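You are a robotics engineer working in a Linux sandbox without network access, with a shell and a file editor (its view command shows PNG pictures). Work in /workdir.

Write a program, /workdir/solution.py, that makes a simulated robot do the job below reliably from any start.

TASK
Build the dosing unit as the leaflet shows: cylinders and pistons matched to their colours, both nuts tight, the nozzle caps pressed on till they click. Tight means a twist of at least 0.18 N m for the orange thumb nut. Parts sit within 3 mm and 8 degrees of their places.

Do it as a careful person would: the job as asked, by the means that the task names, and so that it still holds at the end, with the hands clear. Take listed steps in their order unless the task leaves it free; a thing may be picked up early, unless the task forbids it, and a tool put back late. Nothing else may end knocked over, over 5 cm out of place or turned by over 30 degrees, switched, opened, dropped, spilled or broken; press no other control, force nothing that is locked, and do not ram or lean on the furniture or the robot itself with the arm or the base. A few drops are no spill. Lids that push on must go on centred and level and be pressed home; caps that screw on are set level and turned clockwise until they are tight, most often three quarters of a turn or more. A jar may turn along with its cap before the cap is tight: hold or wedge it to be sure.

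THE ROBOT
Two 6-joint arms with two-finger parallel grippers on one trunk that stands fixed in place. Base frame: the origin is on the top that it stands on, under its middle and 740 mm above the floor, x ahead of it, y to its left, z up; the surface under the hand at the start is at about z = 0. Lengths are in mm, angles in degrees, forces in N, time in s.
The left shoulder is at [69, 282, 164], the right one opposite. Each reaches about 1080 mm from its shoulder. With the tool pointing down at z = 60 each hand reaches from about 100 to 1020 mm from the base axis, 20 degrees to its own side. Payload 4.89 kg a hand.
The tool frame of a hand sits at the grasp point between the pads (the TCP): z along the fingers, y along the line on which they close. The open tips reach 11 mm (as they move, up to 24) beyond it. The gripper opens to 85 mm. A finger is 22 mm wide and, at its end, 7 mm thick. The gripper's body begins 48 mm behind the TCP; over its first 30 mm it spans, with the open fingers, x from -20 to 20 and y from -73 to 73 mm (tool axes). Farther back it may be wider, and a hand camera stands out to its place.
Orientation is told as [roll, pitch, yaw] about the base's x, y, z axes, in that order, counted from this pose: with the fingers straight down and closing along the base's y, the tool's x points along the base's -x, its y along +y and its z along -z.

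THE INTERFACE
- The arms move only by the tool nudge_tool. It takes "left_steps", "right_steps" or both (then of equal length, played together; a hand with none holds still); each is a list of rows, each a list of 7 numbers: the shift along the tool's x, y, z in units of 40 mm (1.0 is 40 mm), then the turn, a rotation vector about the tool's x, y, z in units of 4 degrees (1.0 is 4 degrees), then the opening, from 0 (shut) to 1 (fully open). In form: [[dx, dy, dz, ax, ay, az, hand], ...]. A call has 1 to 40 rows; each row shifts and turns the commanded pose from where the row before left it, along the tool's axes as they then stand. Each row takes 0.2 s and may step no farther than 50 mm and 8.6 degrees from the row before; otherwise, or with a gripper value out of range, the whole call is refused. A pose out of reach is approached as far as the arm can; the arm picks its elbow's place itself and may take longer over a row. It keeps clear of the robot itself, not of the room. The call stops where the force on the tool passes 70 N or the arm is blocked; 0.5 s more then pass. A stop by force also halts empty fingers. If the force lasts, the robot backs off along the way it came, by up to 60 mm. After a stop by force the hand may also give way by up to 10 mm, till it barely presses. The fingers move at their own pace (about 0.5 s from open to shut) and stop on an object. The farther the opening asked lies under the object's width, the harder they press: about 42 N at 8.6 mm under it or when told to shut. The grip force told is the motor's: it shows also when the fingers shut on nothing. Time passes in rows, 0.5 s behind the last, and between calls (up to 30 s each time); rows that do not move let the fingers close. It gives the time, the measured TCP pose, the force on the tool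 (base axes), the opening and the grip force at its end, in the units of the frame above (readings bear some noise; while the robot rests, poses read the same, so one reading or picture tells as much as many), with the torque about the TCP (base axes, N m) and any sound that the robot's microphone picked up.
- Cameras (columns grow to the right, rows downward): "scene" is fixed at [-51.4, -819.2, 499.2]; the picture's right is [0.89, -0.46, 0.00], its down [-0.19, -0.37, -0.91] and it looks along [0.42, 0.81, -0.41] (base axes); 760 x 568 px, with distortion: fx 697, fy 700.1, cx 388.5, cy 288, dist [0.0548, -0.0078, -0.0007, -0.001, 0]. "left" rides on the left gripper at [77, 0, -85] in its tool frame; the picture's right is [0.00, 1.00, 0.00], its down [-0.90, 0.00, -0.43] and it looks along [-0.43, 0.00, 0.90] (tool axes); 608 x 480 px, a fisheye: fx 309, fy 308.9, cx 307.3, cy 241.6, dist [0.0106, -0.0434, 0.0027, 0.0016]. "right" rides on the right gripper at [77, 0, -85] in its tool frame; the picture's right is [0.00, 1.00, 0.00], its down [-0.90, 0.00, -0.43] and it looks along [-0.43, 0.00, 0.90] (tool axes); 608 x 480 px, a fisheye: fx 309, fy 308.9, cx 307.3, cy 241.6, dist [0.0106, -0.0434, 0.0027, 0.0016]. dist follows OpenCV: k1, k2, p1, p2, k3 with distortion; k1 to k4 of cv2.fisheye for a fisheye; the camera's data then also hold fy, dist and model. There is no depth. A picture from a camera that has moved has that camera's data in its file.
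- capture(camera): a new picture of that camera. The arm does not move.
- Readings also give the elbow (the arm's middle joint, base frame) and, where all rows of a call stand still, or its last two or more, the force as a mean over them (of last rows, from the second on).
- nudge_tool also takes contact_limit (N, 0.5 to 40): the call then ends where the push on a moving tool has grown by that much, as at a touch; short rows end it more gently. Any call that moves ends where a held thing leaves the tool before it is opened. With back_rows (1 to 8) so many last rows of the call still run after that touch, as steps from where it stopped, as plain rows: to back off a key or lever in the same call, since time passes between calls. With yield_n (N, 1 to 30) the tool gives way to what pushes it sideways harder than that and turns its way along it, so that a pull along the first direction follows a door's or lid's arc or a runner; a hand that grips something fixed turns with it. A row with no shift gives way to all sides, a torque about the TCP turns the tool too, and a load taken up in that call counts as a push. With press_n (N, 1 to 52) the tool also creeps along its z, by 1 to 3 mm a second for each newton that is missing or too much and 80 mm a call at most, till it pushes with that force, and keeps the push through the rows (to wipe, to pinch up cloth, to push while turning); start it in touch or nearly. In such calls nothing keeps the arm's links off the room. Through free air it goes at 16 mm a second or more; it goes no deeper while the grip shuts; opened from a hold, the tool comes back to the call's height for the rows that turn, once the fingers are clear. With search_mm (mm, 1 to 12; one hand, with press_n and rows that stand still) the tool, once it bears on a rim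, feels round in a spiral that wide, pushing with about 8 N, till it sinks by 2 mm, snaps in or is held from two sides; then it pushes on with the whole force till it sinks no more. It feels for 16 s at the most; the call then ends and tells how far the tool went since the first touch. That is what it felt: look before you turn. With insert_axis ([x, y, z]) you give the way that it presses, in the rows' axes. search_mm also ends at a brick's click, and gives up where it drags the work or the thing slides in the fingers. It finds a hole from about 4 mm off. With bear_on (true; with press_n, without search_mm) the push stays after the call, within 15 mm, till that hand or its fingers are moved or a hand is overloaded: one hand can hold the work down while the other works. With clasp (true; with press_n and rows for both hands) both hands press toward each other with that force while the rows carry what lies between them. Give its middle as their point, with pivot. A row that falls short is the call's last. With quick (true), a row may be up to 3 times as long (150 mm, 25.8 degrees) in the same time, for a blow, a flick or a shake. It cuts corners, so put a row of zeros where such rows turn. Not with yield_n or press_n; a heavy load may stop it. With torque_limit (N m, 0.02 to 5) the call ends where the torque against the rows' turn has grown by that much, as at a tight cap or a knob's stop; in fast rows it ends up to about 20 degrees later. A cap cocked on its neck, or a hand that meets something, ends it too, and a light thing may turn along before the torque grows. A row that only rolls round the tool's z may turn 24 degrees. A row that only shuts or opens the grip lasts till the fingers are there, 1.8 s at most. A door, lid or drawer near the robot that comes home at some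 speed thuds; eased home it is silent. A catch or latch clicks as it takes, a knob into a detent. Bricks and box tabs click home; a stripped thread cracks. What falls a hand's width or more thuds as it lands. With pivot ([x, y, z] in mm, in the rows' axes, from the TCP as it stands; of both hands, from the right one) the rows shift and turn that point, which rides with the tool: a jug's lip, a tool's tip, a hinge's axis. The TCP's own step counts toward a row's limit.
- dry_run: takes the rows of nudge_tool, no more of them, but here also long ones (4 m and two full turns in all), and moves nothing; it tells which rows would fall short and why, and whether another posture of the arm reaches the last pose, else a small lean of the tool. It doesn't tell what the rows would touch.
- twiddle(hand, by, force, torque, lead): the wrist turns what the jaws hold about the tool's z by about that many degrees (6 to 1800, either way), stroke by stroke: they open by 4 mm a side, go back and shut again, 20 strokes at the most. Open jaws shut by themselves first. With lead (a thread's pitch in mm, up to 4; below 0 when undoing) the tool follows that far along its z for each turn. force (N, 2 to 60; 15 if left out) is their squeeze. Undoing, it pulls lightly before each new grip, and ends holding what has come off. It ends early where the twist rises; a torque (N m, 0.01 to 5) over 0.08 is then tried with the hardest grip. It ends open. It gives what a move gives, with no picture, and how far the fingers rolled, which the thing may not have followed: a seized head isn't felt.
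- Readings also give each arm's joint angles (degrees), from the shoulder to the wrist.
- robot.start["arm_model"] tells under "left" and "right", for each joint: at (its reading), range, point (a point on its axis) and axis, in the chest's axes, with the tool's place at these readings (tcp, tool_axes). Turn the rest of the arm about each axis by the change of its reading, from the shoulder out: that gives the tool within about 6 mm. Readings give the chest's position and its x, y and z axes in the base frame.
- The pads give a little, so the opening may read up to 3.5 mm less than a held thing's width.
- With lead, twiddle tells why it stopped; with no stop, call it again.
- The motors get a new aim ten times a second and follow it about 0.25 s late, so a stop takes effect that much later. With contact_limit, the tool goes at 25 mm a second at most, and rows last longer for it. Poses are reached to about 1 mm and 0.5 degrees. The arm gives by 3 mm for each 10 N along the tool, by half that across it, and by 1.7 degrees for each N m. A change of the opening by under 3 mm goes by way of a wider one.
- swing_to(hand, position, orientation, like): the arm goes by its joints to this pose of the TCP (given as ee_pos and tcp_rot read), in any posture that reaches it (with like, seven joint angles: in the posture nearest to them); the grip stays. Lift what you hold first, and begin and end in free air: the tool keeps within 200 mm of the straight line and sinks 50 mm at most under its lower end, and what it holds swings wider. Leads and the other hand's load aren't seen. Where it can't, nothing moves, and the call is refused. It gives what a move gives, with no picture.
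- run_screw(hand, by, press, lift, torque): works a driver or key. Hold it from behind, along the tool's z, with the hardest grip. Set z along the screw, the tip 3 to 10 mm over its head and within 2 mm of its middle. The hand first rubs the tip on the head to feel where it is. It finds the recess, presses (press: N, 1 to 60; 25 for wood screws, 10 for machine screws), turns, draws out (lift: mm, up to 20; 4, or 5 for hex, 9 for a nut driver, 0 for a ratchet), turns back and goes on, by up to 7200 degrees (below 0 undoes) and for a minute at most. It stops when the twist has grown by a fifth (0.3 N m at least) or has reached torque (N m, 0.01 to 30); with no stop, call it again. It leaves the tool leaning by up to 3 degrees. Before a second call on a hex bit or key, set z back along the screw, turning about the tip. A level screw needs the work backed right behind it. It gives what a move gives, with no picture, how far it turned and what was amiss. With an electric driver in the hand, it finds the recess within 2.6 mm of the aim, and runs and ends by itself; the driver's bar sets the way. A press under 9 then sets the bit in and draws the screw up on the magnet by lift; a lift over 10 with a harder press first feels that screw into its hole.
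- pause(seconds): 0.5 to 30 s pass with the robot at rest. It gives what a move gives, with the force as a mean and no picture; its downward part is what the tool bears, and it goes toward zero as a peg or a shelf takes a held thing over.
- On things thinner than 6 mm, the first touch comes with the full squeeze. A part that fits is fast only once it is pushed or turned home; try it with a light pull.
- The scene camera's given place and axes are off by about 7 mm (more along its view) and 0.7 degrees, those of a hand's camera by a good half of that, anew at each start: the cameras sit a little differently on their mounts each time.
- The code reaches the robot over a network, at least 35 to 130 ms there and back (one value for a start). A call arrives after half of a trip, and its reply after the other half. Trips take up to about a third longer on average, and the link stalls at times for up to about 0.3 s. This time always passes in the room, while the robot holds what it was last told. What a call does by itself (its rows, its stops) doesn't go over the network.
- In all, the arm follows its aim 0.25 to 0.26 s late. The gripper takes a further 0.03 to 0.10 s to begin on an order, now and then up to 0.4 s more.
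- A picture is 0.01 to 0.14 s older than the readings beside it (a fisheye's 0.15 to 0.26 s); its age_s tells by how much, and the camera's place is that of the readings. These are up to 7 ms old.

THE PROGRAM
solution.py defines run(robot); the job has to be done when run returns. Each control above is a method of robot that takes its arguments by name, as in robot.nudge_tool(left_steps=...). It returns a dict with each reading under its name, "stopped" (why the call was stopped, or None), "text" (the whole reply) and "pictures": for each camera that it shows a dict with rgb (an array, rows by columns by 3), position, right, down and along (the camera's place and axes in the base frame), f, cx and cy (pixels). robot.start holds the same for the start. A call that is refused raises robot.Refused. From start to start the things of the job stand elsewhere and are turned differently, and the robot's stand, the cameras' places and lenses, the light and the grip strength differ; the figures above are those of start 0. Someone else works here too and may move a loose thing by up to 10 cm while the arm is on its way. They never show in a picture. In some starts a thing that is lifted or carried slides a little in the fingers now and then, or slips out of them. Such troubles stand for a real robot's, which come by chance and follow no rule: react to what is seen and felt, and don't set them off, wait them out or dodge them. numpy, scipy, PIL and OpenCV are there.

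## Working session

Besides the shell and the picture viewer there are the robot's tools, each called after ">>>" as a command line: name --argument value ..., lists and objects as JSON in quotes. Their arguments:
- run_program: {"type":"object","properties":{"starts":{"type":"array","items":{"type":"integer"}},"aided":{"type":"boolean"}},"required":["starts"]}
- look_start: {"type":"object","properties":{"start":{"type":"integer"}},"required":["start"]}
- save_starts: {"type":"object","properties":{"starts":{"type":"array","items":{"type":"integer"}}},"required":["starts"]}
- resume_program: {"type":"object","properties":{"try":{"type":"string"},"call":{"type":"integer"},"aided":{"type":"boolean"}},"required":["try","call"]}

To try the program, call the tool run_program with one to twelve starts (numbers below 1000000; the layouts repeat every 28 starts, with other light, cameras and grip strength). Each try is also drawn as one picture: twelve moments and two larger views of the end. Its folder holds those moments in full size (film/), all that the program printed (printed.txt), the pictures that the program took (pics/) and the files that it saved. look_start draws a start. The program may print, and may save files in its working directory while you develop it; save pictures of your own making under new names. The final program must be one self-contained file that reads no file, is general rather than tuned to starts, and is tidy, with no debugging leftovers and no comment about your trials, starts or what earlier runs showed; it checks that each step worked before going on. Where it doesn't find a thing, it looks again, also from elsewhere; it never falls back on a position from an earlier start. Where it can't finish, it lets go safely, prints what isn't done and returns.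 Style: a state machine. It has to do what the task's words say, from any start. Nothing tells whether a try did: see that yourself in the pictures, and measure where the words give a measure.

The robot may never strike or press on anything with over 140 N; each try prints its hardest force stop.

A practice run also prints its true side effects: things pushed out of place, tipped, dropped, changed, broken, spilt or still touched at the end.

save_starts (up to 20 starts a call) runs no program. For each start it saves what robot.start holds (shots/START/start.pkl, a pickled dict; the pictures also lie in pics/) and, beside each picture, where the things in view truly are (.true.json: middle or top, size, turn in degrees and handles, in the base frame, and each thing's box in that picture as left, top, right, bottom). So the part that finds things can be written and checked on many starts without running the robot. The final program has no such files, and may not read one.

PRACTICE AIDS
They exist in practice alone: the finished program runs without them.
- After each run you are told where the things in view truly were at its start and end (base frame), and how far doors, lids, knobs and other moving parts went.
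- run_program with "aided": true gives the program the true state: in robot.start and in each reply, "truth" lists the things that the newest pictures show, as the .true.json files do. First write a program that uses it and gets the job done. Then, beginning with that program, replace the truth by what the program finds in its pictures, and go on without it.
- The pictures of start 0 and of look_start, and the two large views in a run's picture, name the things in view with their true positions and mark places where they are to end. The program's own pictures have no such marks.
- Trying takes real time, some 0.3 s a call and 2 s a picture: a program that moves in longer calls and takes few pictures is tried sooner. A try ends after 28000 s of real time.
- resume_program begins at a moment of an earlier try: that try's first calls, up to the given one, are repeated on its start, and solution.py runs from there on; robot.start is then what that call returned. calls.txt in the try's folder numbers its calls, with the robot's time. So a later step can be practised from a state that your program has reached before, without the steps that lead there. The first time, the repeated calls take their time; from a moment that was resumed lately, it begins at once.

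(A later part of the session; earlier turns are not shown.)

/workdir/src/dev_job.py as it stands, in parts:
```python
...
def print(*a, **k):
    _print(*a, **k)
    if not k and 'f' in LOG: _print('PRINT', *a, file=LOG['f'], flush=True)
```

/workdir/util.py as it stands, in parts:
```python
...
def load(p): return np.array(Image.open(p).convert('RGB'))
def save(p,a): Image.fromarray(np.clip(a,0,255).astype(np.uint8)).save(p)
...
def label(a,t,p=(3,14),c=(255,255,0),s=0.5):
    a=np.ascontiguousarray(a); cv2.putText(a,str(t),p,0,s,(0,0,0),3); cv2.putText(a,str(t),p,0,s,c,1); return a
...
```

>>> run_program --starts '[4032,4035,4038,4041,4044,4047,4050,4053,4056,4059]'

```text
start 4032: the program ran to its end; ended at 1043 s after 340 calls; force stops 0; side effects: none; picture: runs/028_start4032/film.png
truly, at the start (base frame, mm): red pump cylinder middle [413.0, 143.0, 28.0], turned 10.0 degrees; red piston middle [464.0, -208.0, 36.0], turned -49.0 degrees; filling nozzle middle [470.0, 68.0, 8.0], turned -32.0 degrees; green pump cylinder middle [452.0, 236.0, 28.0], turned -98.0 degrees; green piston middle [460.0, -323.0, 36.0], turned -48.0 degrees; filling nozzle middle [508.0, -222.0, 8.0], turned -155.0 degrees; yellow pump cylinder middle [361.0, 113.0, 28.0], turned 168.0 degrees; yellow piston middle [319.0, -96.0, 36.0], turned -144.0 degrees; filling nozzle middle [527.0, -12.0, 8.0], turned 11.0 degrees; black drive bar middle [261.0, -53.0, 16.0], turned -94.0 degrees; purple nozzle cap middle [212.0, -337.0, 8.0], turned -159.0 degrees; purple nozzle cap middle [514.0, -382.0, 8.0], turned -43.0 degrees; purple nozzle cap middle [259.0, -194.0, 8.0], turned -135.0 degrees; orange thumb nut middle [271.0, 162.0, 9.0], turned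 87.0 degrees; orange thumb nut middle [339.0, 227.0, 9.0], turned -152.0 degrees; leaflet middle [636.0, -110.0, 133.0], turned -90.0 degrees
truly, at the end (base frame, mm): red pump cylinder middle [424.0, -56.0, 40.0], turned -20.0 degrees; red piston middle [425.0, -56.0, 58.0], turned -21.0 degrees; filling nozzle middle [357.0, -56.0, 62.0], turned 168.0 degrees; green pump cylinder middle [425.0, -109.0, 40.0], turned -145.0 degrees; green piston middle [425.0, -110.0, 58.0], turned -21.0 degrees; filling nozzle middle [357.0, -110.0, 62.0], turned 81.0 degrees; yellow pump cylinder middle [425.0, -164.0, 40.0], turned 152.0 degrees; yellow piston middle [425.0, -164.0, 58.0], turned -143.0 degrees; filling nozzle middle [357.0, -164.0, 62.0], turned 125.0 degrees; black drive bar middle [425.0, -110.0, 91.0], turned -90.0 degrees; purple nozzle cap middle [357.0, -56.0, 90.0], turned -142.0 degrees; purple nozzle cap middle [357.0, -164.0, 90.0], turned -13.0 degrees; purple nozzle cap middle [357.0, -110.0, 90.0], turned -120.0 degrees; orange thumb nut middle [425.0, -208.0, 104.0], turned -1.0 degrees; orange thumb nut middle [425.0, -12.0, 104.0], turned 4.0 degrees; worn roller middle [427.0, -520.0, 11.0], turned 90.0 degrees
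The dosing unit is built.

start 4035: the program ran to its end; ended at 968 s after 302 calls; force stops 0; side effects: none; picture: runs/028_start4035/film.png
truly, at the start (base frame, mm): red pump cylinder middle [339.0, 61.0, 28.0], turned 57.0 degrees; red piston middle [488.0, -173.0, 36.0], turned -32.0 degrees; filling nozzle middle [502.0, -315.0, 8.0], turned -46.0 degrees; green pump cylinder middle [208.0, -130.0, 28.0], turned 79.0 degrees; green piston middle [281.0, -269.0, 36.0], turned -86.0 degrees; filling nozzle middle [501.0, -451.0, 8.0], turned 98.0 degrees; yellow pump cylinder middle [313.0, 188.0, 28.0], turned 49.0 degrees; yellow piston middle [444.0, -283.0, 36.0], turned -48.0 degrees; filling nozzle middle [179.0, -290.0, 8.0], turned -43.0 degrees; black drive bar middle [271.0, -83.0, 16.0], turned -96.0 degrees; purple nozzle cap middle [250.0, -359.0, 8.0], turned 110.0 degrees; purple nozzle cap middle [490.0, -405.0, 8.0], turned -103.0 degrees; purple nozzle cap middle [291.0, -423.0, 8.0], turned 55.0 degrees; orange thumb nut middle [433.0, 44.0, 9.0], turned 179.0 degrees; orange thumb nut middle [430.0, 112.0, 9.0], turned 10.0 degrees; grey parts block middle [397.0, -400.0, 14.0], turned -90.0 degrees
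truly, at the end (base frame, mm): red pump cylinder middle [425.0, -106.0, 40.0], turned 42.0 degrees; red piston middle [425.0, -106.0, 58.0], turned -18.0 degrees; filling nozzle middle [357.0, -214.0, 62.0], turned 3.0 degrees; green pump cylinder middle [425.0, -159.0, 40.0], turned 62.0 degrees; green piston middle [425.0, -159.0, 58.0], turned -86.0 degrees; filling nozzle middle [357.0, -160.0, 62.0], turned 3.0 degrees; yellow pump cylinder middle [425.0, -213.0, 40.0], turned 19.0 degrees; yellow piston middle [425.0, -214.0, 58.0], turned -2.0 degrees; filling nozzle middle [358.0, -106.0, 62.0], turned 33.0 degrees; black drive bar middle [425.0, -160.0, 91.0], turned -90.0 degrees; purple nozzle cap middle [357.0, -214.0, 90.0], turned 123.0 degrees; purple nozzle cap middle [358.0, -106.0, 90.0], turned -32.0 degrees; purple nozzle cap middle [357.0, -160.0, 90.0], turned 86.0 degrees; orange thumb nut middle [425.0, -62.0, 104.0], turned 82.0 degrees; orange thumb nut middle [425.0, -258.0, 104.0], turned -78.0 degrees; roller middle [407.0, -510.0, 11.0], turned 90.0 degrees
approach: the left arm has no free way to the nozzle
The dosing unit is built.

start 4038: the program ran to its end; ended at 944 s after 295 calls; force stops 0; side effects: none; picture: runs/028_start4038/film.png
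truly, at the start (base frame, mm): red pump cylinder middle [404.0, 187.0, 28.0], turned -128.0 degrees; red piston middle [327.0, -99.0, 36.0], turned 23.0 degrees; filling nozzle middle [521.0, -174.0, 8.0], turned 150.0 degrees; green pump cylinder middle [208.0, 76.0, 28.0], turned 141.0 degrees; green piston middle [139.0, -243.0, 36.0], turned -11.0 degrees; filling nozzle middle [247.0, -268.0, 8.0], turned -81.0 degrees; yellow pump cylinder middle [527.0, 235.0, 28.0], turned 118.0 degrees; yellow piston middle [330.0, -146.0, 36.0], turned 142.0 degrees; filling nozzle middle [348.0, -187.0, 8.0], turned -75.0 degrees; black drive bar middle [267.0, 0.0, 16.0], turned -90.0 degrees; purple nozzle cap middle [195.0, -47.0, 8.0], turned 36.0 degrees; purple nozzle cap middle [479.0, -323.0, 8.0], turned 52.0 degrees; purple nozzle cap middle [201.0, -103.0, 8.0], turned 69.0 degrees; orange thumb nut middle [485.0, -168.0, 9.0], turned 121.0 degrees; orange thumb nut middle [337.0, 165.0, 9.0], turned -132.0 degrees; leaflet middle [636.0, -60.0, 133.0], turned -90.0 degrees
truly, at the end (base frame, mm): red pump cylinder middle [425.0, -5.0, 40.0], turned -158.0 degrees; red piston middle [425.0, -5.0, 58.0], turned 52.0 degrees; filling nozzle middle [357.0, -6.0, 62.0], turned -109.0 degrees; green pump cylinder middle [425.0, -60.0, 40.0], turned 141.0 degrees; green piston middle [425.0, -60.0, 58.0], turned -41.0 degrees; filling nozzle middle [357.0, -60.0, 62.0], turned 79.0 degrees; yellow pump cylinder middle [425.0, -114.0, 40.0], turned 73.0 degrees; yellow piston middle [425.0, -114.0, 58.0], turned 174.0 degrees; filling nozzle middle [358.0, -114.0, 62.0], turned 32.0 degrees; black drive bar middle [425.0, -60.0, 91.0], turned -90.0 degrees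; purple nozzle cap middle [357.0, -60.0, 90.0], turned 21.0 degrees; purple nozzle cap middle [358.0, -114.0, 90.0], turned 82.0 degrees; purple nozzle cap middle [357.0, -6.0, 90.0], turned 69.0 degrees; orange thumb nut middle [425.0, -158.0, 104.0], turned -176.0 degrees; orange thumb nut middle [425.0, 38.0, 104.0], turned 125.0 degrees; worn roller middle [427.0, -470.0, 11.0], turned 90.0 degrees
The dosing unit is built.

start 4041: the program ran to its end; ended at 1052 s after 333 calls; force stops 0; side effects: none; picture: runs/028_start4041/film.png
truly, at the start (base frame, mm): red pump cylinder middle [491.0, 298.0, 28.0], turned 142.0 degrees; red piston middle [275.0, -69.0, 36.0], turned -130.0 degrees; filling nozzle middle [439.0, 56.0, 8.0], turned 161.0 degrees; green pump cylinder middle [368.0, 169.0, 28.0], turned 97.0 degrees; green piston middle [437.0, -207.0, 36.0], turned 166.0 degrees; filling nozzle middle [192.0, -277.0, 8.0], turned -67.0 degrees; yellow pump cylinder middle [549.0, 199.0, 28.0], turned 10.0 degrees; yellow piston middle [141.0, -194.0, 36.0], turned -29.0 degrees; filling nozzle middle [284.0, -364.0, 8.0], turned -131.0 degrees; black drive bar middle [187.0, 29.0, 16.0], turned -105.0 degrees; purple nozzle cap middle [442.0, -305.0, 8.0], turned 19.0 degrees; purple nozzle cap middle [128.0, -315.0, 8.0], turned 116.0 degrees; purple nozzle cap middle [139.0, -132.0, 8.0], turned -121.0 degrees; orange thumb nut middle [417.0, 281.0, 9.0], turned -77.0 degrees; orange thumb nut middle [313.0, 244.0, 9.0], turned 109.0 degrees; leaflet middle [586.0, -60.0, 133.0], turned -90.0 degrees
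truly, at the end (base frame, mm): red pump cylinder middle [375.0, -6.0, 40.0], turned 96.0 degrees; red piston middle [375.0, -6.0, 58.0], turned -84.0 degrees; filling nozzle middle [307.0, -60.0, 62.0], turned 61.0 degrees; green pump cylinder middle [375.0, -60.0, 40.0], turned 70.0 degrees; green piston middle [375.0, -60.0, 58.0], turned -177.0 degrees; filling nozzle middle [307.0, -6.0, 62.0], turned 109.0 degrees; yellow pump cylinder middle [374.0, -114.0, 40.0], turned -99.0 degrees; yellow piston middle [374.0, -114.0, 58.0], turned -48.0 degrees; filling nozzle middle [307.0, -114.0, 62.0], turned -19.0 degrees; black drive bar middle [375.0, -60.0, 91.0], turned -90.0 degrees; purple nozzle cap middle [307.0, -6.0, 90.0], turned 63.0 degrees; purple nozzle cap middle [307.0, -114.0, 90.0], turned 71.0 degrees; purple nozzle cap middle [307.0, -60.0, 90.0], turned -121.0 degrees; orange thumb nut middle [375.0, -158.0, 104.0], turned 164.0 degrees; orange thumb nut middle [375.0, 38.0, 104.0], turned 6.0 degrees; worn roller middle [377.0, -470.0, 11.0], turned 90.0 degrees
the green cylinder is not where it was seen
transfer: the left arm was stopped on its way up: stopped in row 7 (left hand): the held thing left the tool; the commanded pose is now the measured one
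The dosing unit is built.

start 4044: the program ran to its end; ended at 908 s after 284 calls; force stops 0; side effects: none; picture: runs/028_start4044/film.png
truly, at the start (base frame, mm): red pump cylinder middle [261.0, 108.0, 28.0], turned 149.0 degrees; red piston middle [327.0, -139.0, 36.0], turned -115.0 degrees; filling nozzle middle [283.0, -369.0, 8.0], turned 34.0 degrees; green pump cylinder middle [318.0, 122.0, 28.0], turned 112.0 degrees; green piston middle [154.0, -354.0, 36.0], turned 12.0 degrees; filling nozzle middle [470.0, -280.0, 8.0], turned 36.0 degrees; yellow pump cylinder middle [606.0, 175.0, 28.0], turned 68.0 degrees; yellow piston middle [164.0, -216.0, 36.0], turned 108.0 degrees; filling nozzle middle [120.0, -267.0, 8.0], turned -87.0 degrees; black drive bar middle [271.0, -65.0, 16.0], turned -87.0 degrees; purple nozzle cap middle [136.0, -93.0, 8.0], turned -176.0 degrees; purple nozzle cap middle [194.0, -119.0, 8.0], turned -98.0 degrees; purple nozzle cap middle [324.0, -303.0, 8.0], turned 50.0 degrees; orange thumb nut middle [361.0, 185.0, 9.0], turned -129.0 degrees; orange thumb nut middle [425.0, 265.0, 9.0], turned 47.0 degrees; leaflet middle [615.0, -106.0, 133.0], turned -88.0 degrees
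truly, at the end (base frame, mm): red pump cylinder middle [425.0, -56.0, 40.0], turned 134.0 degrees; red piston middle [425.0, -56.0, 58.0], turned -87.0 degrees; filling nozzle middle [357.0, -56.0, 62.0], turned 88.0 degrees; green pump cylinder middle [426.0, -109.0, 40.0], turned 98.0 degrees; green piston middle [426.0, -109.0, 58.0], turned 16.0 degrees; filling nozzle middle [357.0, -110.0, 62.0], turned 98.0 degrees; yellow pump cylinder middle [426.0, -164.0, 40.0], turned 67.0 degrees; yellow piston middle [426.0, -164.0, 58.0], turned 77.0 degrees; filling nozzle middle [357.0, -164.0, 62.0], turned 56.0 degrees; black drive bar middle [425.0, -110.0, 91.0], turned -90.0 degrees; purple nozzle cap middle [357.0, -164.0, 90.0], turned 139.0 degrees; purple nozzle cap middle [357.0, -56.0, 90.0], turned -112.0 degrees; purple nozzle cap middle [357.0, -110.0, 90.0], turned 81.0 degrees; orange thumb nut middle [425.0, -12.0, 104.0], turned 125.0 degrees; orange thumb nut middle [425.0, -208.0, 104.0], turned -75.0 degrees; worn roller middle [427.0, -520.0, 11.0], turned 90.0 degrees
The dosing unit is built.

start 4047: the program ran to its end; ended at 1119 s after 357 calls; force stops 0; side effects: none; picture: runs/028_start4047/film.png
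truly, at the start (base frame, mm): red pump cylinder middle [273.0, 183.0, 28.0], turned -104.0 degrees; filling nozzle middle [178.0, -183.0, 8.0], turned -68.0 degrees; green pump cylinder middle [450.0, 17.0, 28.0], turned -114.0 degrees; green piston middle [252.0, -261.0, 36.0], turned -22.0 degrees; yellow pump cylinder middle [446.0, 206.0, 28.0], turned -170.0 degrees; yellow piston middle [375.0, 141.0, 36.0], turned -106.0 degrees; filling nozzle middle [224.0, -73.0, 8.0], turned 163.0 degrees; black drive bar middle [205.0, 111.0, 16.0], turned -88.0 degrees; purple nozzle cap middle [444.0, -30.0, 8.0], turned 146.0 degrees; purple nozzle cap middle [214.0, -391.0, 8.0], turned -45.0 degrees; purple nozzle cap middle [454.0, -116.0, 8.0], turned -96.0 degrees; orange thumb nut middle [449.0, 275.0, 9.0], turned -125.0 degrees; orange thumb nut middle [273.0, -86.0, 9.0], turned 166.0 degrees; leaflet middle [586.0, -10.0, 133.0], turned -90.0 degrees; grey parts block middle [347.0, -250.0, 14.0], turned -90.0 degrees; roller middle [417.0, -360.0, 11.0], turned 90.0 degrees
truly, at the end (base frame, mm): red pump cylinder middle [375.0, 44.0, 40.0], turned -153.0 degrees; red piston middle [375.0, 44.0, 58.0], turned -102.0 degrees; filling nozzle middle [307.0, -10.0, 62.0], turned 77.0 degrees; green pump cylinder middle [375.0, -10.0, 40.0], turned -129.0 degrees; green piston middle [375.0, -10.0, 58.0], turned -5.0 degrees; filling nozzle middle [307.0, -64.0, 62.0], turned -87.0 degrees; yellow pump cylinder middle [375.0, -64.0, 40.0], turned 161.0 degrees; yellow piston middle [375.0, -64.0, 58.0], turned -103.0 degrees; filling nozzle middle [307.0, 44.0, 62.0], turned 129.0 degrees; black drive bar middle [375.0, -10.0, 91.0], turned -90.0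 degrees; purple nozzle cap middle [307.0, -64.0, 90.0], turned 146.0 degrees; purple nozzle cap middle [307.0, -10.0, 90.0], turned -14.0 degrees; purple nozzle cap middle [307.0, 44.0, 90.0], turned -93.0 degrees; orange thumb nut middle [375.0, 88.0, 104.0], turned -172.0 degrees; orange thumb nut middle [375.0, -108.0, 104.0], turned -130.0 degrees; steel rotor middle [437.0, -500.0, 19.0], turned 90.0 degrees
transfer: the left arm did not get through: stopped in row 1 (left hand): the held thing left the tool; the commanded pose is now the measured one
transfer: the left arm did not get through: stopped in row 1 (left hand): the held thing left the tool; the commanded pose is now the measured one
transfer: the left arm did not get through: stopped in row 18 (left hand): the held thing left the tool; the commanded pose is now the measured one
the nozzle is not where it was seen
The dosing unit is built.

start 4050: the program ran to its end; ended at 922 s after 294 calls; force stops 0; side effects: none; picture: runs/028_start4050/film.png
truly, at the start (base frame, mm): red pump cylinder middle [332.0, 170.0, 28.0], turned 124.0 degrees; red piston middle [297.0, -75.0, 36.0], turned -68.0 degrees; filling nozzle middle [489.0, -198.0, 8.0], turned -75.0 degrees; green pump cylinder middle [451.0, 254.0, 28.0], turned 13.0 degrees; green piston middle [295.0, -326.0, 36.0], turned 169.0 degrees; filling nozzle middle [475.0, -244.0, 8.0], turned -75.0 degrees; yellow pump cylinder middle [412.0, 118.0, 28.0], turned 43.0 degrees; yellow piston middle [463.0, 106.0, 36.0], turned 96.0 degrees; filling nozzle middle [154.0, -152.0, 8.0], turned 143.0 degrees; black drive bar middle [218.0, -19.0, 16.0], turned -91.0 degrees; purple nozzle cap middle [262.0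, -288.0, 8.0], turned -80.0 degrees; purple nozzle cap middle [504.0, -114.0, 8.0], turned 117.0 degrees; purple nozzle cap middle [248.0, -232.0, 8.0], turned -81.0 degrees; orange thumb nut middle [500.0, -34.0, 9.0], turned 63.0 degrees; orange thumb nut middle [277.0, 105.0, 9.0], turned -66.0 degrees; leaflet middle [636.0, -60.0, 133.0], turned -90.0 degrees
truly, at the end (base frame, mm): red pump cylinder middle [425.0, -6.0, 40.0], turned 94.0 degrees; red piston middle [425.0, -7.0, 58.0], turned -70.0 degrees; filling nozzle middle [357.0, -6.0, 62.0], turned 129.0 degrees; green pump cylinder middle [425.0, -61.0, 40.0], turned -31.0 degrees; green piston middle [425.0, -60.0, 58.0], turned -161.0 degrees; filling nozzle middle [357.0, -60.0, 62.0], turned 27.0 degrees; yellow pump cylinder middle [425.0, -115.0, 40.0], turned 31.0 degrees; yellow piston middle [425.0, -114.0, 58.0], turned 79.0 degrees; filling nozzle middle [357.0, -114.0, 62.0], turned 18.0 degrees; black drive bar middle [425.0, -60.0, 91.0], turned -90.0 degrees; purple nozzle cap middle [357.0, -114.0, 90.0], turned -65.0 degrees; purple nozzle cap middle [357.0, -60.0, 90.0], turned 103.0 degrees; purple nozzle cap middle [357.0, -6.0, 90.0], turned -66.0 degrees; orange thumb nut middle [425.0, 38.0, 104.0], turned -14.0 degrees; orange thumb nut middle [425.0, -158.0, 104.0], turned -161.0 degrees; worn roller middle [427.0, -470.0, 11.0], turned 90.0 degrees
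The dosing unit is built.

start 4053: the program ran to its end; ended at 900 s after 297 calls; force stops 0; side effects: none; picture: runs/028_start4053/film.png
truly, at the start (base frame, mm): red pump cylinder middle [293.0, 65.0, 28.0], turned -139.0 degrees; red piston middle [317.0, -245.0, 36.0], turned 7.0 degrees; filling nozzle middle [491.0, -386.0, 8.0], turned 162.0 degrees; green pump cylinder middle [300.0, 171.0, 28.0], turned 145.0 degrees; green piston middle [310.0, -383.0, 36.0], turned 143.0 degrees; filling nozzle middle [285.0, -308.0, 8.0], turned 8.0 degrees; yellow pump cylinder middle [494.0, 142.0, 28.0], turned 106.0 degrees; yellow piston middle [497.0, -128.0, 36.0], turned 121.0 degrees; filling nozzle middle [516.0, -120.0, 8.0], turned 156.0 degrees; black drive bar middle [284.0, -99.0, 16.0], turned -91.0 degrees; purple nozzle cap middle [225.0, -108.0, 8.0], turned 180.0 degrees; purple nozzle cap middle [210.0, -183.0, 8.0], turned -39.0 degrees; purple nozzle cap middle [243.0, -228.0, 8.0], turned 176.0 degrees; orange thumb nut middle [404.0, 25.0, 9.0], turned -142.0 degrees; orange thumb nut middle [176.0, -104.0, 9.0], turned -103.0 degrees; leaflet middle [636.0, -160.0, 133.0], turned -90.0 degrees
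truly, at the end (base frame, mm): red pump cylinder middle [425.0, -106.0, 40.0], turned -139.0 degrees; red piston middle [425.0, -106.0, 58.0], turned 20.0 degrees; filling nozzle middle [357.0, -160.0, 62.0], turned 22.0 degrees; green pump cylinder middle [425.0, -160.0, 40.0], turned 130.0 degrees; green piston middle [425.0, -160.0, 58.0], turned 173.0 degrees; filling nozzle middle [357.0, -106.0, 62.0], turned 23.0 degrees; yellow pump cylinder middle [426.0, -214.0, 40.0], turned 76.0 degrees; yellow piston middle [426.0, -214.0, 58.0], turned 119.0 degrees; filling nozzle middle [358.0, -214.0, 62.0], turned 177.0 degrees; black drive bar middle [425.0, -161.0, 91.0], turned -90.0 degrees; purple nozzle cap middle [358.0, -214.0, 90.0], turned 150.0 degrees; purple nozzle cap middle [357.0, -106.0, 90.0], turned -54.0 degrees; purple nozzle cap middle [357.0, -160.0, 90.0], turned 161.0 degrees; orange thumb nut middle [425.0, -62.0, 104.0], turned 127.0 degrees; orange thumb nut middle [425.0, -258.0, 104.0], turned -78.0 degrees; roller middle [407.0, -510.0, 11.0], turned 90.0 degrees
The dosing unit is built.

start 4056: the program ran to its end; ended at 1023 s after 372 calls; force stops 0; side effects: none; picture: runs/028_start4056/film.png
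truly, at the start (base frame, mm): red pump cylinder middle [501.0, -55.0, 28.0], turned -51.0 degrees; red piston middle [285.0, -173.0, 36.0], turned -105.0 degrees; filling nozzle middle [375.0, 133.0, 8.0], turned 76.0 degrees; green pump cylinder middle [473.0, 314.0, 28.0], turned 26.0 degrees; green piston middle [212.0, -16.0, 36.0], turned -55.0 degrees; filling nozzle middle [492.0, -173.0, 8.0], turned -83.0 degrees; yellow pump cylinder middle [420.0, 190.0, 28.0], turned 132.0 degrees; yellow piston middle [252.0, -268.0, 36.0], turned 95.0 degrees; filling nozzle middle [188.0, -84.0, 8.0], turned 128.0 degrees; black drive bar middle [267.0, 0.0, 16.0], turned -90.0 degrees; purple nozzle cap middle [112.0, -211.0, 8.0], turned -119.0 degrees; purple nozzle cap middle [493.0, -236.0, 8.0], turned 132.0 degrees; purple nozzle cap middle [306.0, -126.0, 8.0], turned 143.0 degrees; orange thumb nut middle [169.0, 99.0, 9.0], turned 21.0 degrees; orange thumb nut middle [213.0, 153.0, 9.0], turned 109.0 degrees; leaflet middle [636.0, -60.0, 133.0], turned -90.0 degrees
truly, at the end (base frame, mm): red pump cylinder middle [424.0, -6.0, 40.0], turned -34.0 degrees; red piston middle [425.0, -6.0, 58.0], turned -104.0 degrees; filling nozzle middle [357.0, -59.0, 62.0], turned 72.0 degrees; green pump cylinder middle [425.0, -60.0, 40.0], turned -21.0 degrees; green piston middle [426.0, -60.0, 58.0], turned -69.0 degrees; filling nozzle middle [358.0, -6.0, 62.0], turned 108.0 degrees; yellow pump cylinder middle [426.0, -114.0, 40.0], turned 103.0 degrees; yellow piston middle [426.0, -114.0, 58.0], turned 126.0 degrees; filling nozzle middle [357.0, -114.0, 62.0], turned 11.0 degrees; black drive bar middle [425.0, -60.0, 91.0], turned -90.0 degrees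; purple nozzle cap middle [358.0, -6.0, 90.0], turned -134.0 degrees; purple nozzle cap middle [357.0, -59.0, 90.0], turned 162.0 degrees; purple nozzle cap middle [357.0, -114.0, 90.0], turned 158.0 degrees; orange thumb nut middle [425.0, -158.0, 104.0], turned -41.0 degrees; orange thumb nut middle [425.0, 38.0, 104.0], turned 99.0 degrees; worn roller middle [427.0, -470.0, 11.0], turned 90.0 degrees
insert: the nut does not go into its place
The dosing unit is built.

start 4059: the program ran to its end; ended at 435 s after 179 calls; force stops 0; side effects: none; picture: runs/028_start4059/film.png
truly, at the start (base frame, mm): red pump cylinder middle [285.0, 116.0, 28.0], turned 128.0 degrees; red piston middle [236.0, -313.0, 36.0], turned -18.0 degrees; filling nozzle middle [201.0, -432.0, 8.0], turned -137.0 degrees; green pump cylinder middle [272.0, -45.0, 28.0], turned -78.0 degrees; green piston middle [265.0, -188.0, 36.0], turned -133.0 degrees; filling nozzle middle [447.0, -405.0, 8.0], turned 16.0 degrees; yellow pump cylinder middle [97.0, -21.0, 28.0], turned -130.0 degrees; yellow piston middle [133.0, -141.0, 36.0], turned 67.0 degrees; filling nozzle middle [94.0, -251.0, 8.0], turned -110.0 degrees; black drive bar middle [212.0, -50.0, 16.0], turned -90.0 degrees; purple nozzle cap middle [117.0, 32.0, 8.0], turned 106.0 degrees; purple nozzle cap middle [193.0, -322.0, 8.0], turned 37.0 degrees; purple nozzle cap middle [159.0, -68.0, 8.0], turned 60.0 degrees; orange thumb nut middle [230.0, 137.0, 9.0], turned -160.0 degrees; orange thumb nut middle [381.0, 46.0, 9.0], turned -8.0 degrees; leaflet middle [568.0, -144.0, 133.0], turned -92.0 degrees
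truly, at the end (base frame, mm): red pump cylinder middle [375.0, -56.0, 40.0], turned 113.0 degrees; red piston middle [236.0, -313.0, 36.0], turned -18.0 degrees; filling nozzle middle [201.0, -432.0, 8.0], turned -137.0 degrees; green pump cylinder middle [375.0, -109.0, 40.0], turned -62.0 degrees; green piston middle [265.0, -188.0, 36.0], turned -133.0 degrees; filling nozzle middle [447.0, -405.0, 8.0], turned 16.0 degrees; yellow pump cylinder middle [97.0, -21.0, 28.0], turned -130.0 degrees; yellow piston middle [133.0, -141.0, 36.0], turned 67.0 degrees; filling nozzle middle [94.0, -251.0, 8.0], turned -110.0 degrees; black drive bar middle [212.0, -50.0, 16.0], turned -90.0 degrees; purple nozzle cap middle [117.0, 32.0, 8.0], turned 106.0 degrees; purple nozzle cap middle [193.0, -322.0, 8.0], turned 37.0 degrees; purple nozzle cap middle [159.0, -68.0, 8.0], turned 60.0 degrees; orange thumb nut middle [230.0, 137.0, 9.0], turned -160.0 degrees; orange thumb nut middle [381.0, 46.0, 9.0], turned -8.0 degrees; worn roller middle [377.0, -520.0, 11.0], turned 90.0 degrees
the yellow cylinder is not where it was seen
the yellow cylinder is not where it was seen
the yellow cylinder is not where it was seen
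the yellow cylinder is not where it was seen
the yellow cylinder is not where it was seen
the yellow cylinder is not where it was seen
the yellow cylinder is not where it was seen
the yellow cylinder is not where it was seen
the yellow cylinder is not where it was seen
the yellow cylinder is not where it was seen
Not done: yellow cylinder, yellow piston, green piston, red piston, drive bar, nut, nut, nozzle, nozzle, nozzle, cap, cap, cap
```

```bash
cd /workdir && md5sum solution.py && ls runs/028_start4059 && ls runs/028_start4059/pics | tail -30 | tr '\n' ' '; sed -n 45,120p runs/028_start4059/calls.txt | cut -c1-150; for d in runs/*start*; do n=${d##*start}; if [ $((n%28)) = 27 ]; then echo $d; grep -h "^==.*cylinder" $d/log.txt 2>/dev/null | cut -c1-130; fi; done
```

```text
086e4360d6d64965fbd526e3fd8c0e4c  solution.py
calls.txt
film
film.png
pics
printed.txt
solution.py
180_right.json 180_right.png 182_right.json 182_right.png 184_right.json 184_right.png 186_right.json 186_right.png 189_right.json 189_right.png 191_right.json 191_right.png 193_right.json 193_right.png 195_right.json 195_right.png 198_right.json 198_right.png 200_right.json 200_right.png 202_right.json 202_right.png 204_right.json 204_right.png 206_right.json 206_right.png 209_right.json 209_right.png 211_right.json 211_right.png 45 78.8 s capture
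46 82.8 s nudge_tool
47 82.8 s capture
48 85.2 s nudge_tool
49 85.3 s capture
50 89.3 s nudge_tool
51 124.3 s nudge_tool
52 124.3 s capture
53 128.8 s nudge_tool
54 128.8 s capture
55 137.7 s nudge_tool
56 137.7 s capture
57 141.8 s nudge_tool
58 141.8 s capture
59 144.9 s nudge_tool
60 144.9 s capture
61 146.8 s nudge_tool
62 149.1 s nudge_tool
63 150.1 s nudge_tool
64 152.1 s nudge_tool
65 156.3 s nudge_tool
66 156.3 s capture
67 158.3 s nudge_tool
68 162.2 s nudge_tool
69 163.5 s nudge_tool
70 165.5 s nudge_tool
71 165.6 s capture
72 169.8 s nudge_tool
73 174.1 s nudge_tool
74 174.2 s capture
75 176.0 s nudge_tool
76 178.4 s nudge_tool
77 179.9 s nudge_tool
78 181.9 s nudge_tool
79 187.2 s nudge_tool
80 187.3 s capture
81 189.3 s nudge_tool
82 193.3 s nudge_tool
83 194.3 s nudge_tool
84 196.3 s nudge_tool
85 196.3 s capture
86 200.8 s nudge_tool
87 200.9 s capture
88 203.4 s nudge_tool
89 203.4 s capture
90 206.3 s nudge_tool
91 206.4 s capture
92 209.1 s nudge_tool
93 209.1 s capture
94 214.0 s nudge_tool
95 214.1 s capture
96 218.2 s nudge_tool
97 220.7 s nudge_tool
98 220.7 s capture
99 223.2 s nudge_tool
100 223.3 s capture
101 226.2 s nudge_tool
102 226.2 s capture
103 228.9 s nudge_tool
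104 228.9 s capture
105 233.8 s nudge_tool
106 233.9 s capture
107 250.1 s nudge_tool
108 250.2 s capture
109 254.6 s nudge_tool
110 254.7 s capture
111 263.5 s nudge_tool
112 263.5 s capture
113 267.6 s nudge_tool
114 267.9 s capture
115 270.5 s nudge_tool
116 270.6 s capture
117 275.0 s nudge_tool
118 275.1 s capture
119 283.9 s nudge_tool
120 284.0 s capture
runs/012_start2827
runs/018_start2827
== t90 call 50 yellow cylinder [ 96.89 -20.65  39.15] right c3 slant 0 g14/8 lift 0.0 to [ 375.   -163.95   12.  ]
== t150 call 64 green cylinder [271.82 -44.43  39.15] right c3 slant 0 g14/8 lift 0.0 to [ 375.03 -109.95   12.  ]
== t175 call 79 red cylinder [285.62 116.32  39.15] left c2 slant 0 g14/8 lift 0.0 to [375.05 -55.95  12.  ]
runs/026_start3107
== t91 call 50 yellow cylinder [ 96.91 -20.8   39.15] right c4 slant 15 g14/8 lift 0.0 to [ 375.19 -164.03   12.  ]
== t160 call 71 green cylinder [271.82 -44.36  39.15] right c8 slant -25 g14/8 lift 3.0 to [ 375.11 -110.03   12.  ]
== t203 call 95 red cylinder [285.24 116.08  39.15] left c2 slant 0 g14/8 lift 0.0 to [375.03 -56.03  12.  ]
== t247 call 119 red cylinder [285.48 116.48  39.15] right c3 slant 0 g14/8 lift 0.0 to [375.03 -56.03  12.  ]
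== t285 call 139 yellow cylinder [361.91 -81.59  43.1 ] left c23 slant 65 g14/8 lift 0.0 to [ 375.19 -164.03   12.  ]
== t323 call 156 green cylinder [271.66 -43.15  39.16] left c3 slant 0 g14/8 lift 0.0 to [405. 170.   0.]
== t351 call 171 green cylinder [405.9  169.72  39.15] left c2 slant 0 g14/8 lift 0.0 to [ 375.11 -110.03   12.  ]
== t376 call 185 red cylinder [286.03 114.44  39.16] left c6 slant 0 g14/8 lift 0.0 to [510. 185.   0.]
== t405 call 202 red cylinder [510.74 185.41  39.15] left c7 slant 0 g14/8 lift 0.0 to [375.03 -56.03  12.  ]
runs/027_start3135
== t135 call 56 yellow cylinder [ 96.92 -21.02  39.15] right c4 slant 15 g14/8 lift 0.0 to [ 375.26 -164.06   12.  ]
== t156 call 64 yellow cylinder [133.93 -85.76  39.15] right c3 slant 0 g14/8 lift 0.0 to [ 375.26 -164.06   12.  ]
== t182 call 78 green cylinder [271.6  -44.13  39.15] right c3 slant 0 g14/8 lift 0.0 to [ 375.13 -110.07   12.  ]
== t216 call 97 red cylinder [285.26 115.92  39.15] left c2 slant 0 g14/8 lift 0.0 to [375.01 -56.07  12.  ]
== t250 call 114 green cylinder [ 363.31 -100.57   67.35] left c3 slant 0 g14/8 lift 0.0 to [ 375.13 -110.07   12.  ]
== t312 call 150 red cylinder [285.42 117.83  39.15] right c3 slant 0 g14/8 lift 0.0 to [375.01 -56.07  12.  ]
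runs/028_start4059
```

View /workdir/runs/028_start4059/film.png

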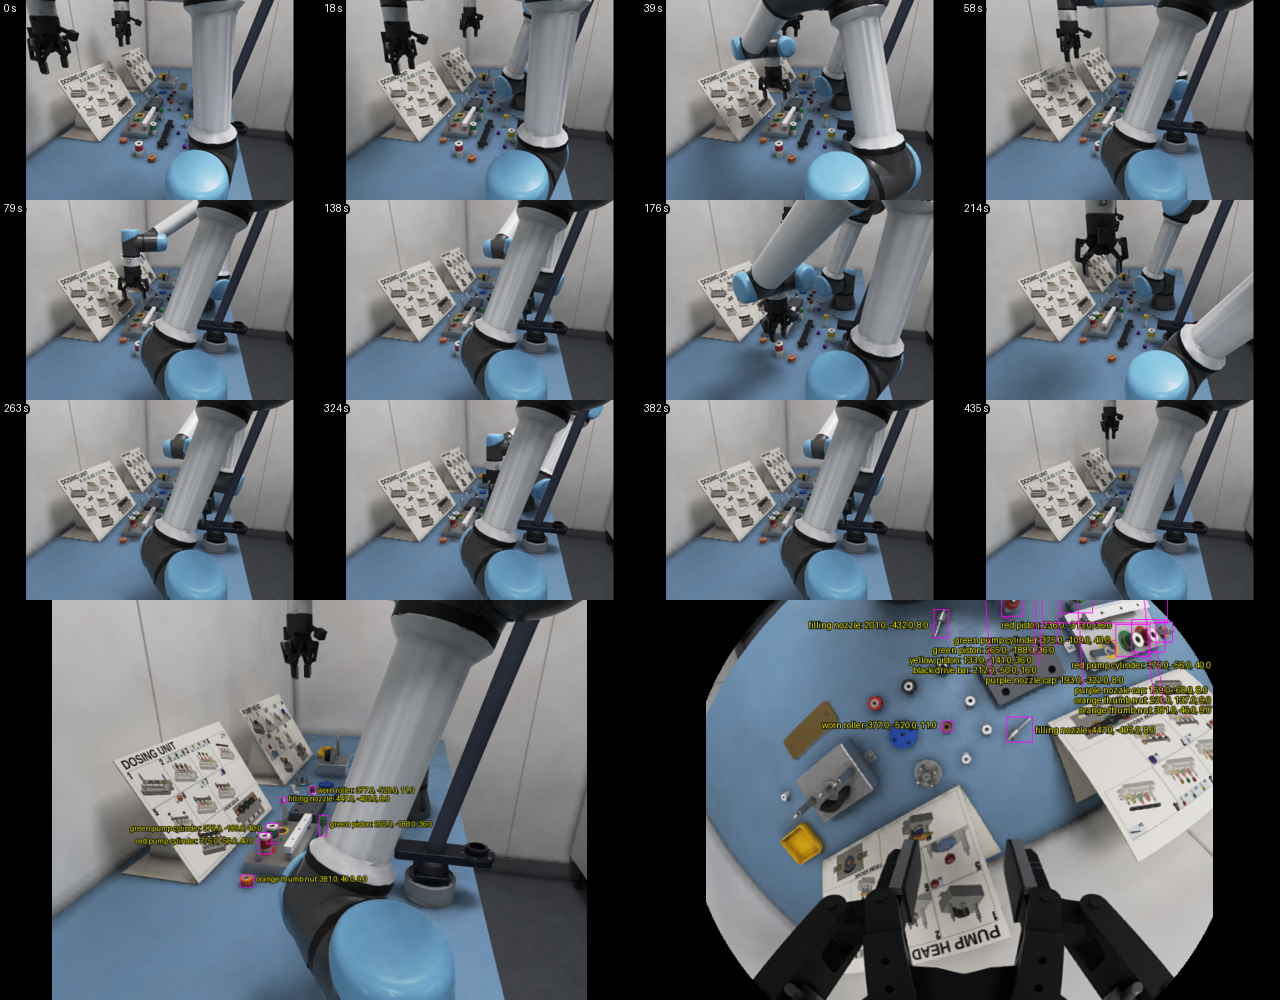

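```bash
cd /workdir && ls runs/028_start4059/pics/*.png | xargs -n1 basename | tr '\n' ' '; cat runs/028_start4059/pics/211_right.json; python3 - <<'E'
import glob,os,json
from util import *
fs=sorted((f for f in glob.glob('runs/028_start4059/pics/*.png') if not os.path.basename(f).startswith('000_')), key=lambda f:int(os.path.basename(f).split('_')[0]))
caps=[int(l.split()[0]) for l in open('runs/028_start4059/calls.txt') if l.strip().endswith('capture')]
print(len(fs),len(caps))
F=dict(zip(caps,fs)); ims=[]
for c in (52,54,56,58,87,89):
    j=json.load(open(F[c][:-4]+'.json')); print(c,F[c],j.get('position'),j.get('along'))
    ims.append(label(cv2.resize(load(F[c]),None,fx=.7,fy=.7),str(c),s=.5))
save('v/p.png',np.vstack([np.hstack(ims[:3]),np.hstack(ims[3:])]))
E
```

```text
000_left.png 000_right.png 000_scene.png 008_left.png 010_left.png 013_left.png 015_left.png 018_left.png 020_left.png 023_left.png 025_left.png 028_left.png 030_left.png 033_left.png 037_right.png 039_right.png 042_right.png 044_right.png 047_right.png 049_right.png 052_right.png 054_right.png 057_right.png 059_right.png 062_right.png 066_right.png 068_right.png 071_right.png 073_right.png 075_right.png 083_right.png 089_right.png 092_left.png 100_left.png 105_left.png 108_left.png 110_left.png 112_left.png 114_left.png 117_left.png 120_right.png 122_right.png 125_right.png 127_right.png 129_right.png 132_right.png 134_right.png 137_right.png 139_right.png 141_right.png 143_right.png 146_right.png 148_right.png 150_right.png 152_right.png 155_right.png 157_right.png 159_right.png 161_right.png 164_right.png 166_right.png 168_right.png 171_right.png 173_right.png 175_right.png 177_right.png 180_right.png 182_right.png 184_right.png 186_right.png 189_right.png 191_right.png 193_right.png 195_right.png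 198_right.png 200_right.png 202_right.png 204_right.png 206_right.png 209_right.png 211_right.png {"position": [48.3, -20.5, 213.7], "right": [-0.0022, 1.0, -0.0053], "down": [0.9825, 0.0032, 0.1864], "along": [0.1864, -0.0048, -0.9825], "f": 309.0, "cx": 307.3, "cy": 241.6, "fy": 308.9, "dist": [0.0106, -0.0434, 0.0027, 0.0016], "model": "fisheye", "age_s": 0.215}78 78
52 runs/028_start4059/pics/066_right.png [49.9, -19.3, 212.6] [0.1852, -0.0025, -0.9827]
54 runs/028_start4059/pics/068_right.png [98.0, 11.3, 214.2] [-0.003, -0.4255, -0.9049]
56 runs/028_start4059/pics/071_right.png [97.3, -52.1, 214.7] [0.0015, 0.4283, -0.9036]
58 runs/028_start4059/pics/073_right.png [65.1, -21.6, 213.4] [0.4348, 0.0038, -0.9005]
87 runs/028_start4059/pics/108_left.png [276.9, 404.8, 435.4] [0.4279, 0.0001, -0.9039]
89 runs/028_start4059/pics/110_left.png [417.9, 375.6, 433.8] [0.4323, -0.0032, -0.9016]
```

View /workdir/v/p.png

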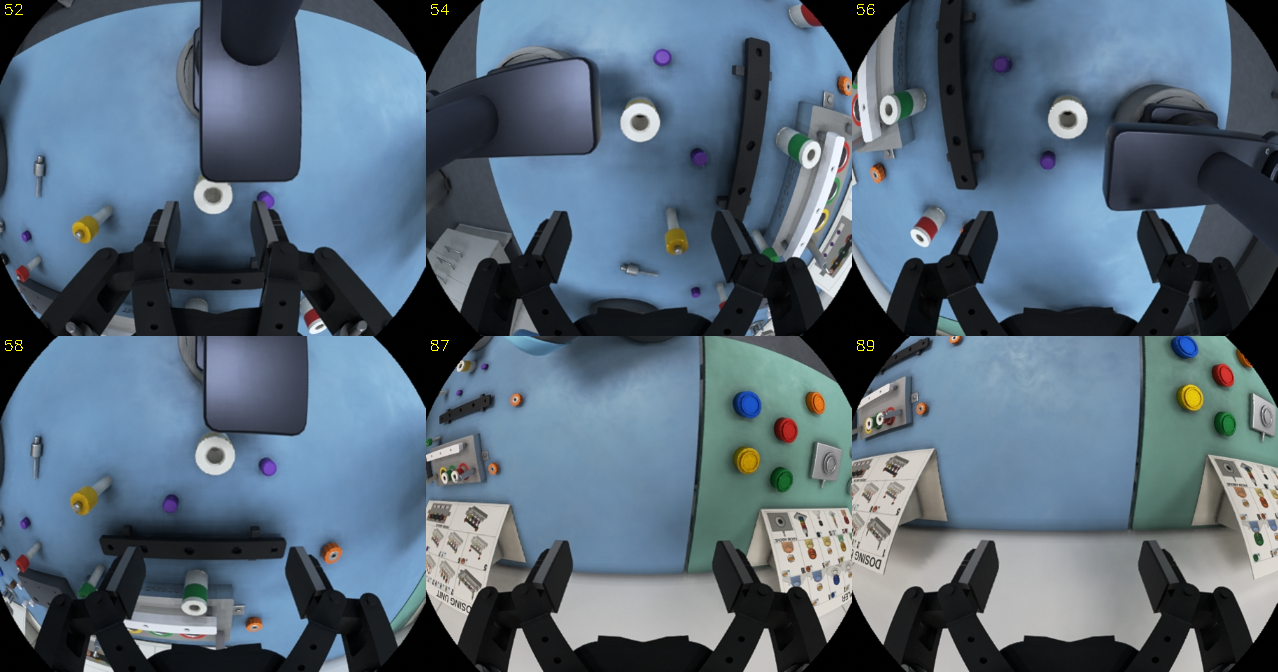

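```bash
cd /workdir && cat t_r.py | head -50; sed -n 1,25p t_nut.py; sed -n 1,20p t_scene.py
```

```text
import t_w,S,sys,json,pickle,os,glob
from S import *
def state(run,call=10**9):
    "the world as it was at a picture of a run"
    f=f'/tmp/w_{run}.pkl'
    if not os.path.exists(f):
        job,w,V=t_w.world(run); w.mat.views=None
        pickle.dump((w.base,w.fixtures,w.strangers,w.wall,w.mat,[(p.colour,p.seat) for p in w.parts]),open(f,'wb'))
    w=World.__new__(World); w.base,w.fixtures,w.strangers,w.wall,w.mat,cs=pickle.load(open(f,'rb'))
    w.parts=parts_of_unit(w.base,{YELLOW:-1,GREEN:0,RED:1})
    m=[m for m in map(json.loads,open(f'runs/{run}/meta.jsonl')) if m['call']<=call and 'parts' in m][-1]
    for p,(fr,s),(c,seat) in zip(w.parts,m['parts'],cs):
        p.frame=None if fr is None else np.array(fr); p.colour,p.seat=c,seat
        p.seated=s or (fr is not None and norm(p.frame[:3,3]-seat[:3,3])<3)
        if p.seated: w.fixtures+=p.solids
    w.fix([]); return w,m
def show(p):
    if p is None: return print('   no plan')
    h=p.hold; print('  ',p.part,p.side,f'c{p.cost:.0f} slant',round(np.degrees(np.arctan2(h.axes[2,0],-h.axes[2,2]))),'w',h.width,'d',h.depth,f'g{p.pick_gap-h.width:.0f}/{p.place_gap-h.width:.0f} lift {p.lift} to',p.target.frame[:3,3],p.target.frame[:3,2])
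def why(room,tool,gap):
    j=solve_joints(room.side,tool)
    if j is None: return 'reach'
    f,b=carry_spheres(tool,finger_spheres(round(gap))),carry_spheres(tool,HAND_BODY); l=link_spheres(room.side,j); hand=guarded(f,b)
    h=[(s[:,2]-s[:,3]).min() for s in (f,b,l)]
    d=dict(fz=8*(h[0]-.7),bz=h[1]-10,lz=h[2]-15,f=room.solids.clearance(f),b=room.solids.clearance(b,23)-3,l=room.solids.clearance(l[6:],28)-8,trunk=3*TRUNK_SOLIDS.clearance(hand),foot=3*sphere_gap(f,FOOT_GUARDS),up=3*(sphere_gap(hand,l[:14])-13),fore=3*(sphere_gap(hand,l[14:19])-25),wr=3*(sphere_gap(l[22:],l[:10])-18),other=3*(sphere_gap(np.r_[hand,l[6:]],room.other)-26))
    return {k:round(float(v),1) for k,v in d.items() if v<8}
def holds(w,p,H,park=0):
    for h in H:
        for side in SIDES:
            room=Room(side,w.solids(p),PARKS[park]); o=[]
            for t in turns(p.shape):
                T=grip_pose(p.frame@t,h)
                if np.isfinite(lean(T[:3,:3])): o.append((room.shaft(T,h.width+5)-lean(T[:3,:3])/3,T))
            if o:
                c,T=max(o,key=lambda x:x[0]); print(side,'slant',round(np.degrees(np.arctan2(h.axes[2,0],-h.axes[2,2]))),'at',h.point[2],'d',h.depth,round(room.shaft(T,h.width+5),1),why(room,T,h.width+5))
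import json,glob,os,sys
from util import *
import S,dv
from S import *
def pics(run):
    d=glob.glob('runs/'+run+'*')[0]
    M=[json.loads(l) for l in open(d+'/meta.jsonl')]
    fs=sorted((f for f in glob.glob(d+'/pics/*.png') if not os.path.basename(f).startswith('000_')), key=lambda f:int(os.path.basename(f).split('_')[0]))
    return list(zip(fs,M))
def view(f,m,eyes={}):
    e=eyes.setdefault((os.path.dirname(f),m['side']),Eye())
    if e.mat_tint is None:
        for g,n in pics(f.split('/')[1]):
            if n['side']==m['side']: e.balance(load(g)); break
    e.correction=np.array(m['correction'])
    p=json.load(open(f[:-3]+'json')); p['rgb']=load(f)
    v=View(e,p,np.array(m['tool']),m['gap']); v.meta=m; v.rgb=p['rgb']; return v
if __name__=='__main__':
  ims=[]
  for f,m in pics('026_start3102'):
    if m['call'] in (289,290,291,292,293,294,316,317,321,334,358,360,362,376,381,384,411):
        v=view(f,m)
        for x in m['truth']:
            if 'nut' in x['name'] and norm(x['centre']-v.origin)<260:
                c=v.project(x['centre'])
import sys
from t_nut import *
ims=[]
def best(run,name,after=0,n=2):
    P=[(f,m) for f,m in pics(run) if m['call']>after and m['tag']=='find']
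    T=[x for f,m in P for x in m['truth'] if name in x['name']]
    if not T: print(run,'none'); return
    t=T[-1]; print(run,{k:v for k,v in t.items() if k!='name'})
    c=np.array(t['centre']); out=[]
    for f,m in sorted(P,key=lambda p:norm(carry(np.array(p[1]['tool']),[77,0,-85])-c)):
        if not any(name in x['name'] and norm(c-x['centre'])<3 for x in m['truth']): continue
        v=view(f,m); u=v.project(c).astype(int)
        if any(norm(v.origin-o)<60 for o in out) or u[1]>330: continue
        out.append(v.origin); u=np.clip(u,[130,110],[478,370])
        ims.append(label(cv2.resize(v.rgb[u[1]-110:u[1]+110,u[0]-130:u[0]+130],None,fx=1.25,fy=1.25),f'{run[-4:]} {m["call"]}',s=.5))
        if len(out)==n: break
if __name__=='__main__':
  for r,nm in ((3094,'drive bar'),(3105,'drive bar'),(3107,'drive bar'),(3095,'red piston'),(3097,'red pump'),(3104,'yellow pump')): best(f'026_start{r}',nm)
  while len(ims)%4: ims.append(ims[0]*0)
  save('v/p.png',np.vstack([np.hstack(ims[i:i+4]) for i in range(0,len(ims),4)]))
```

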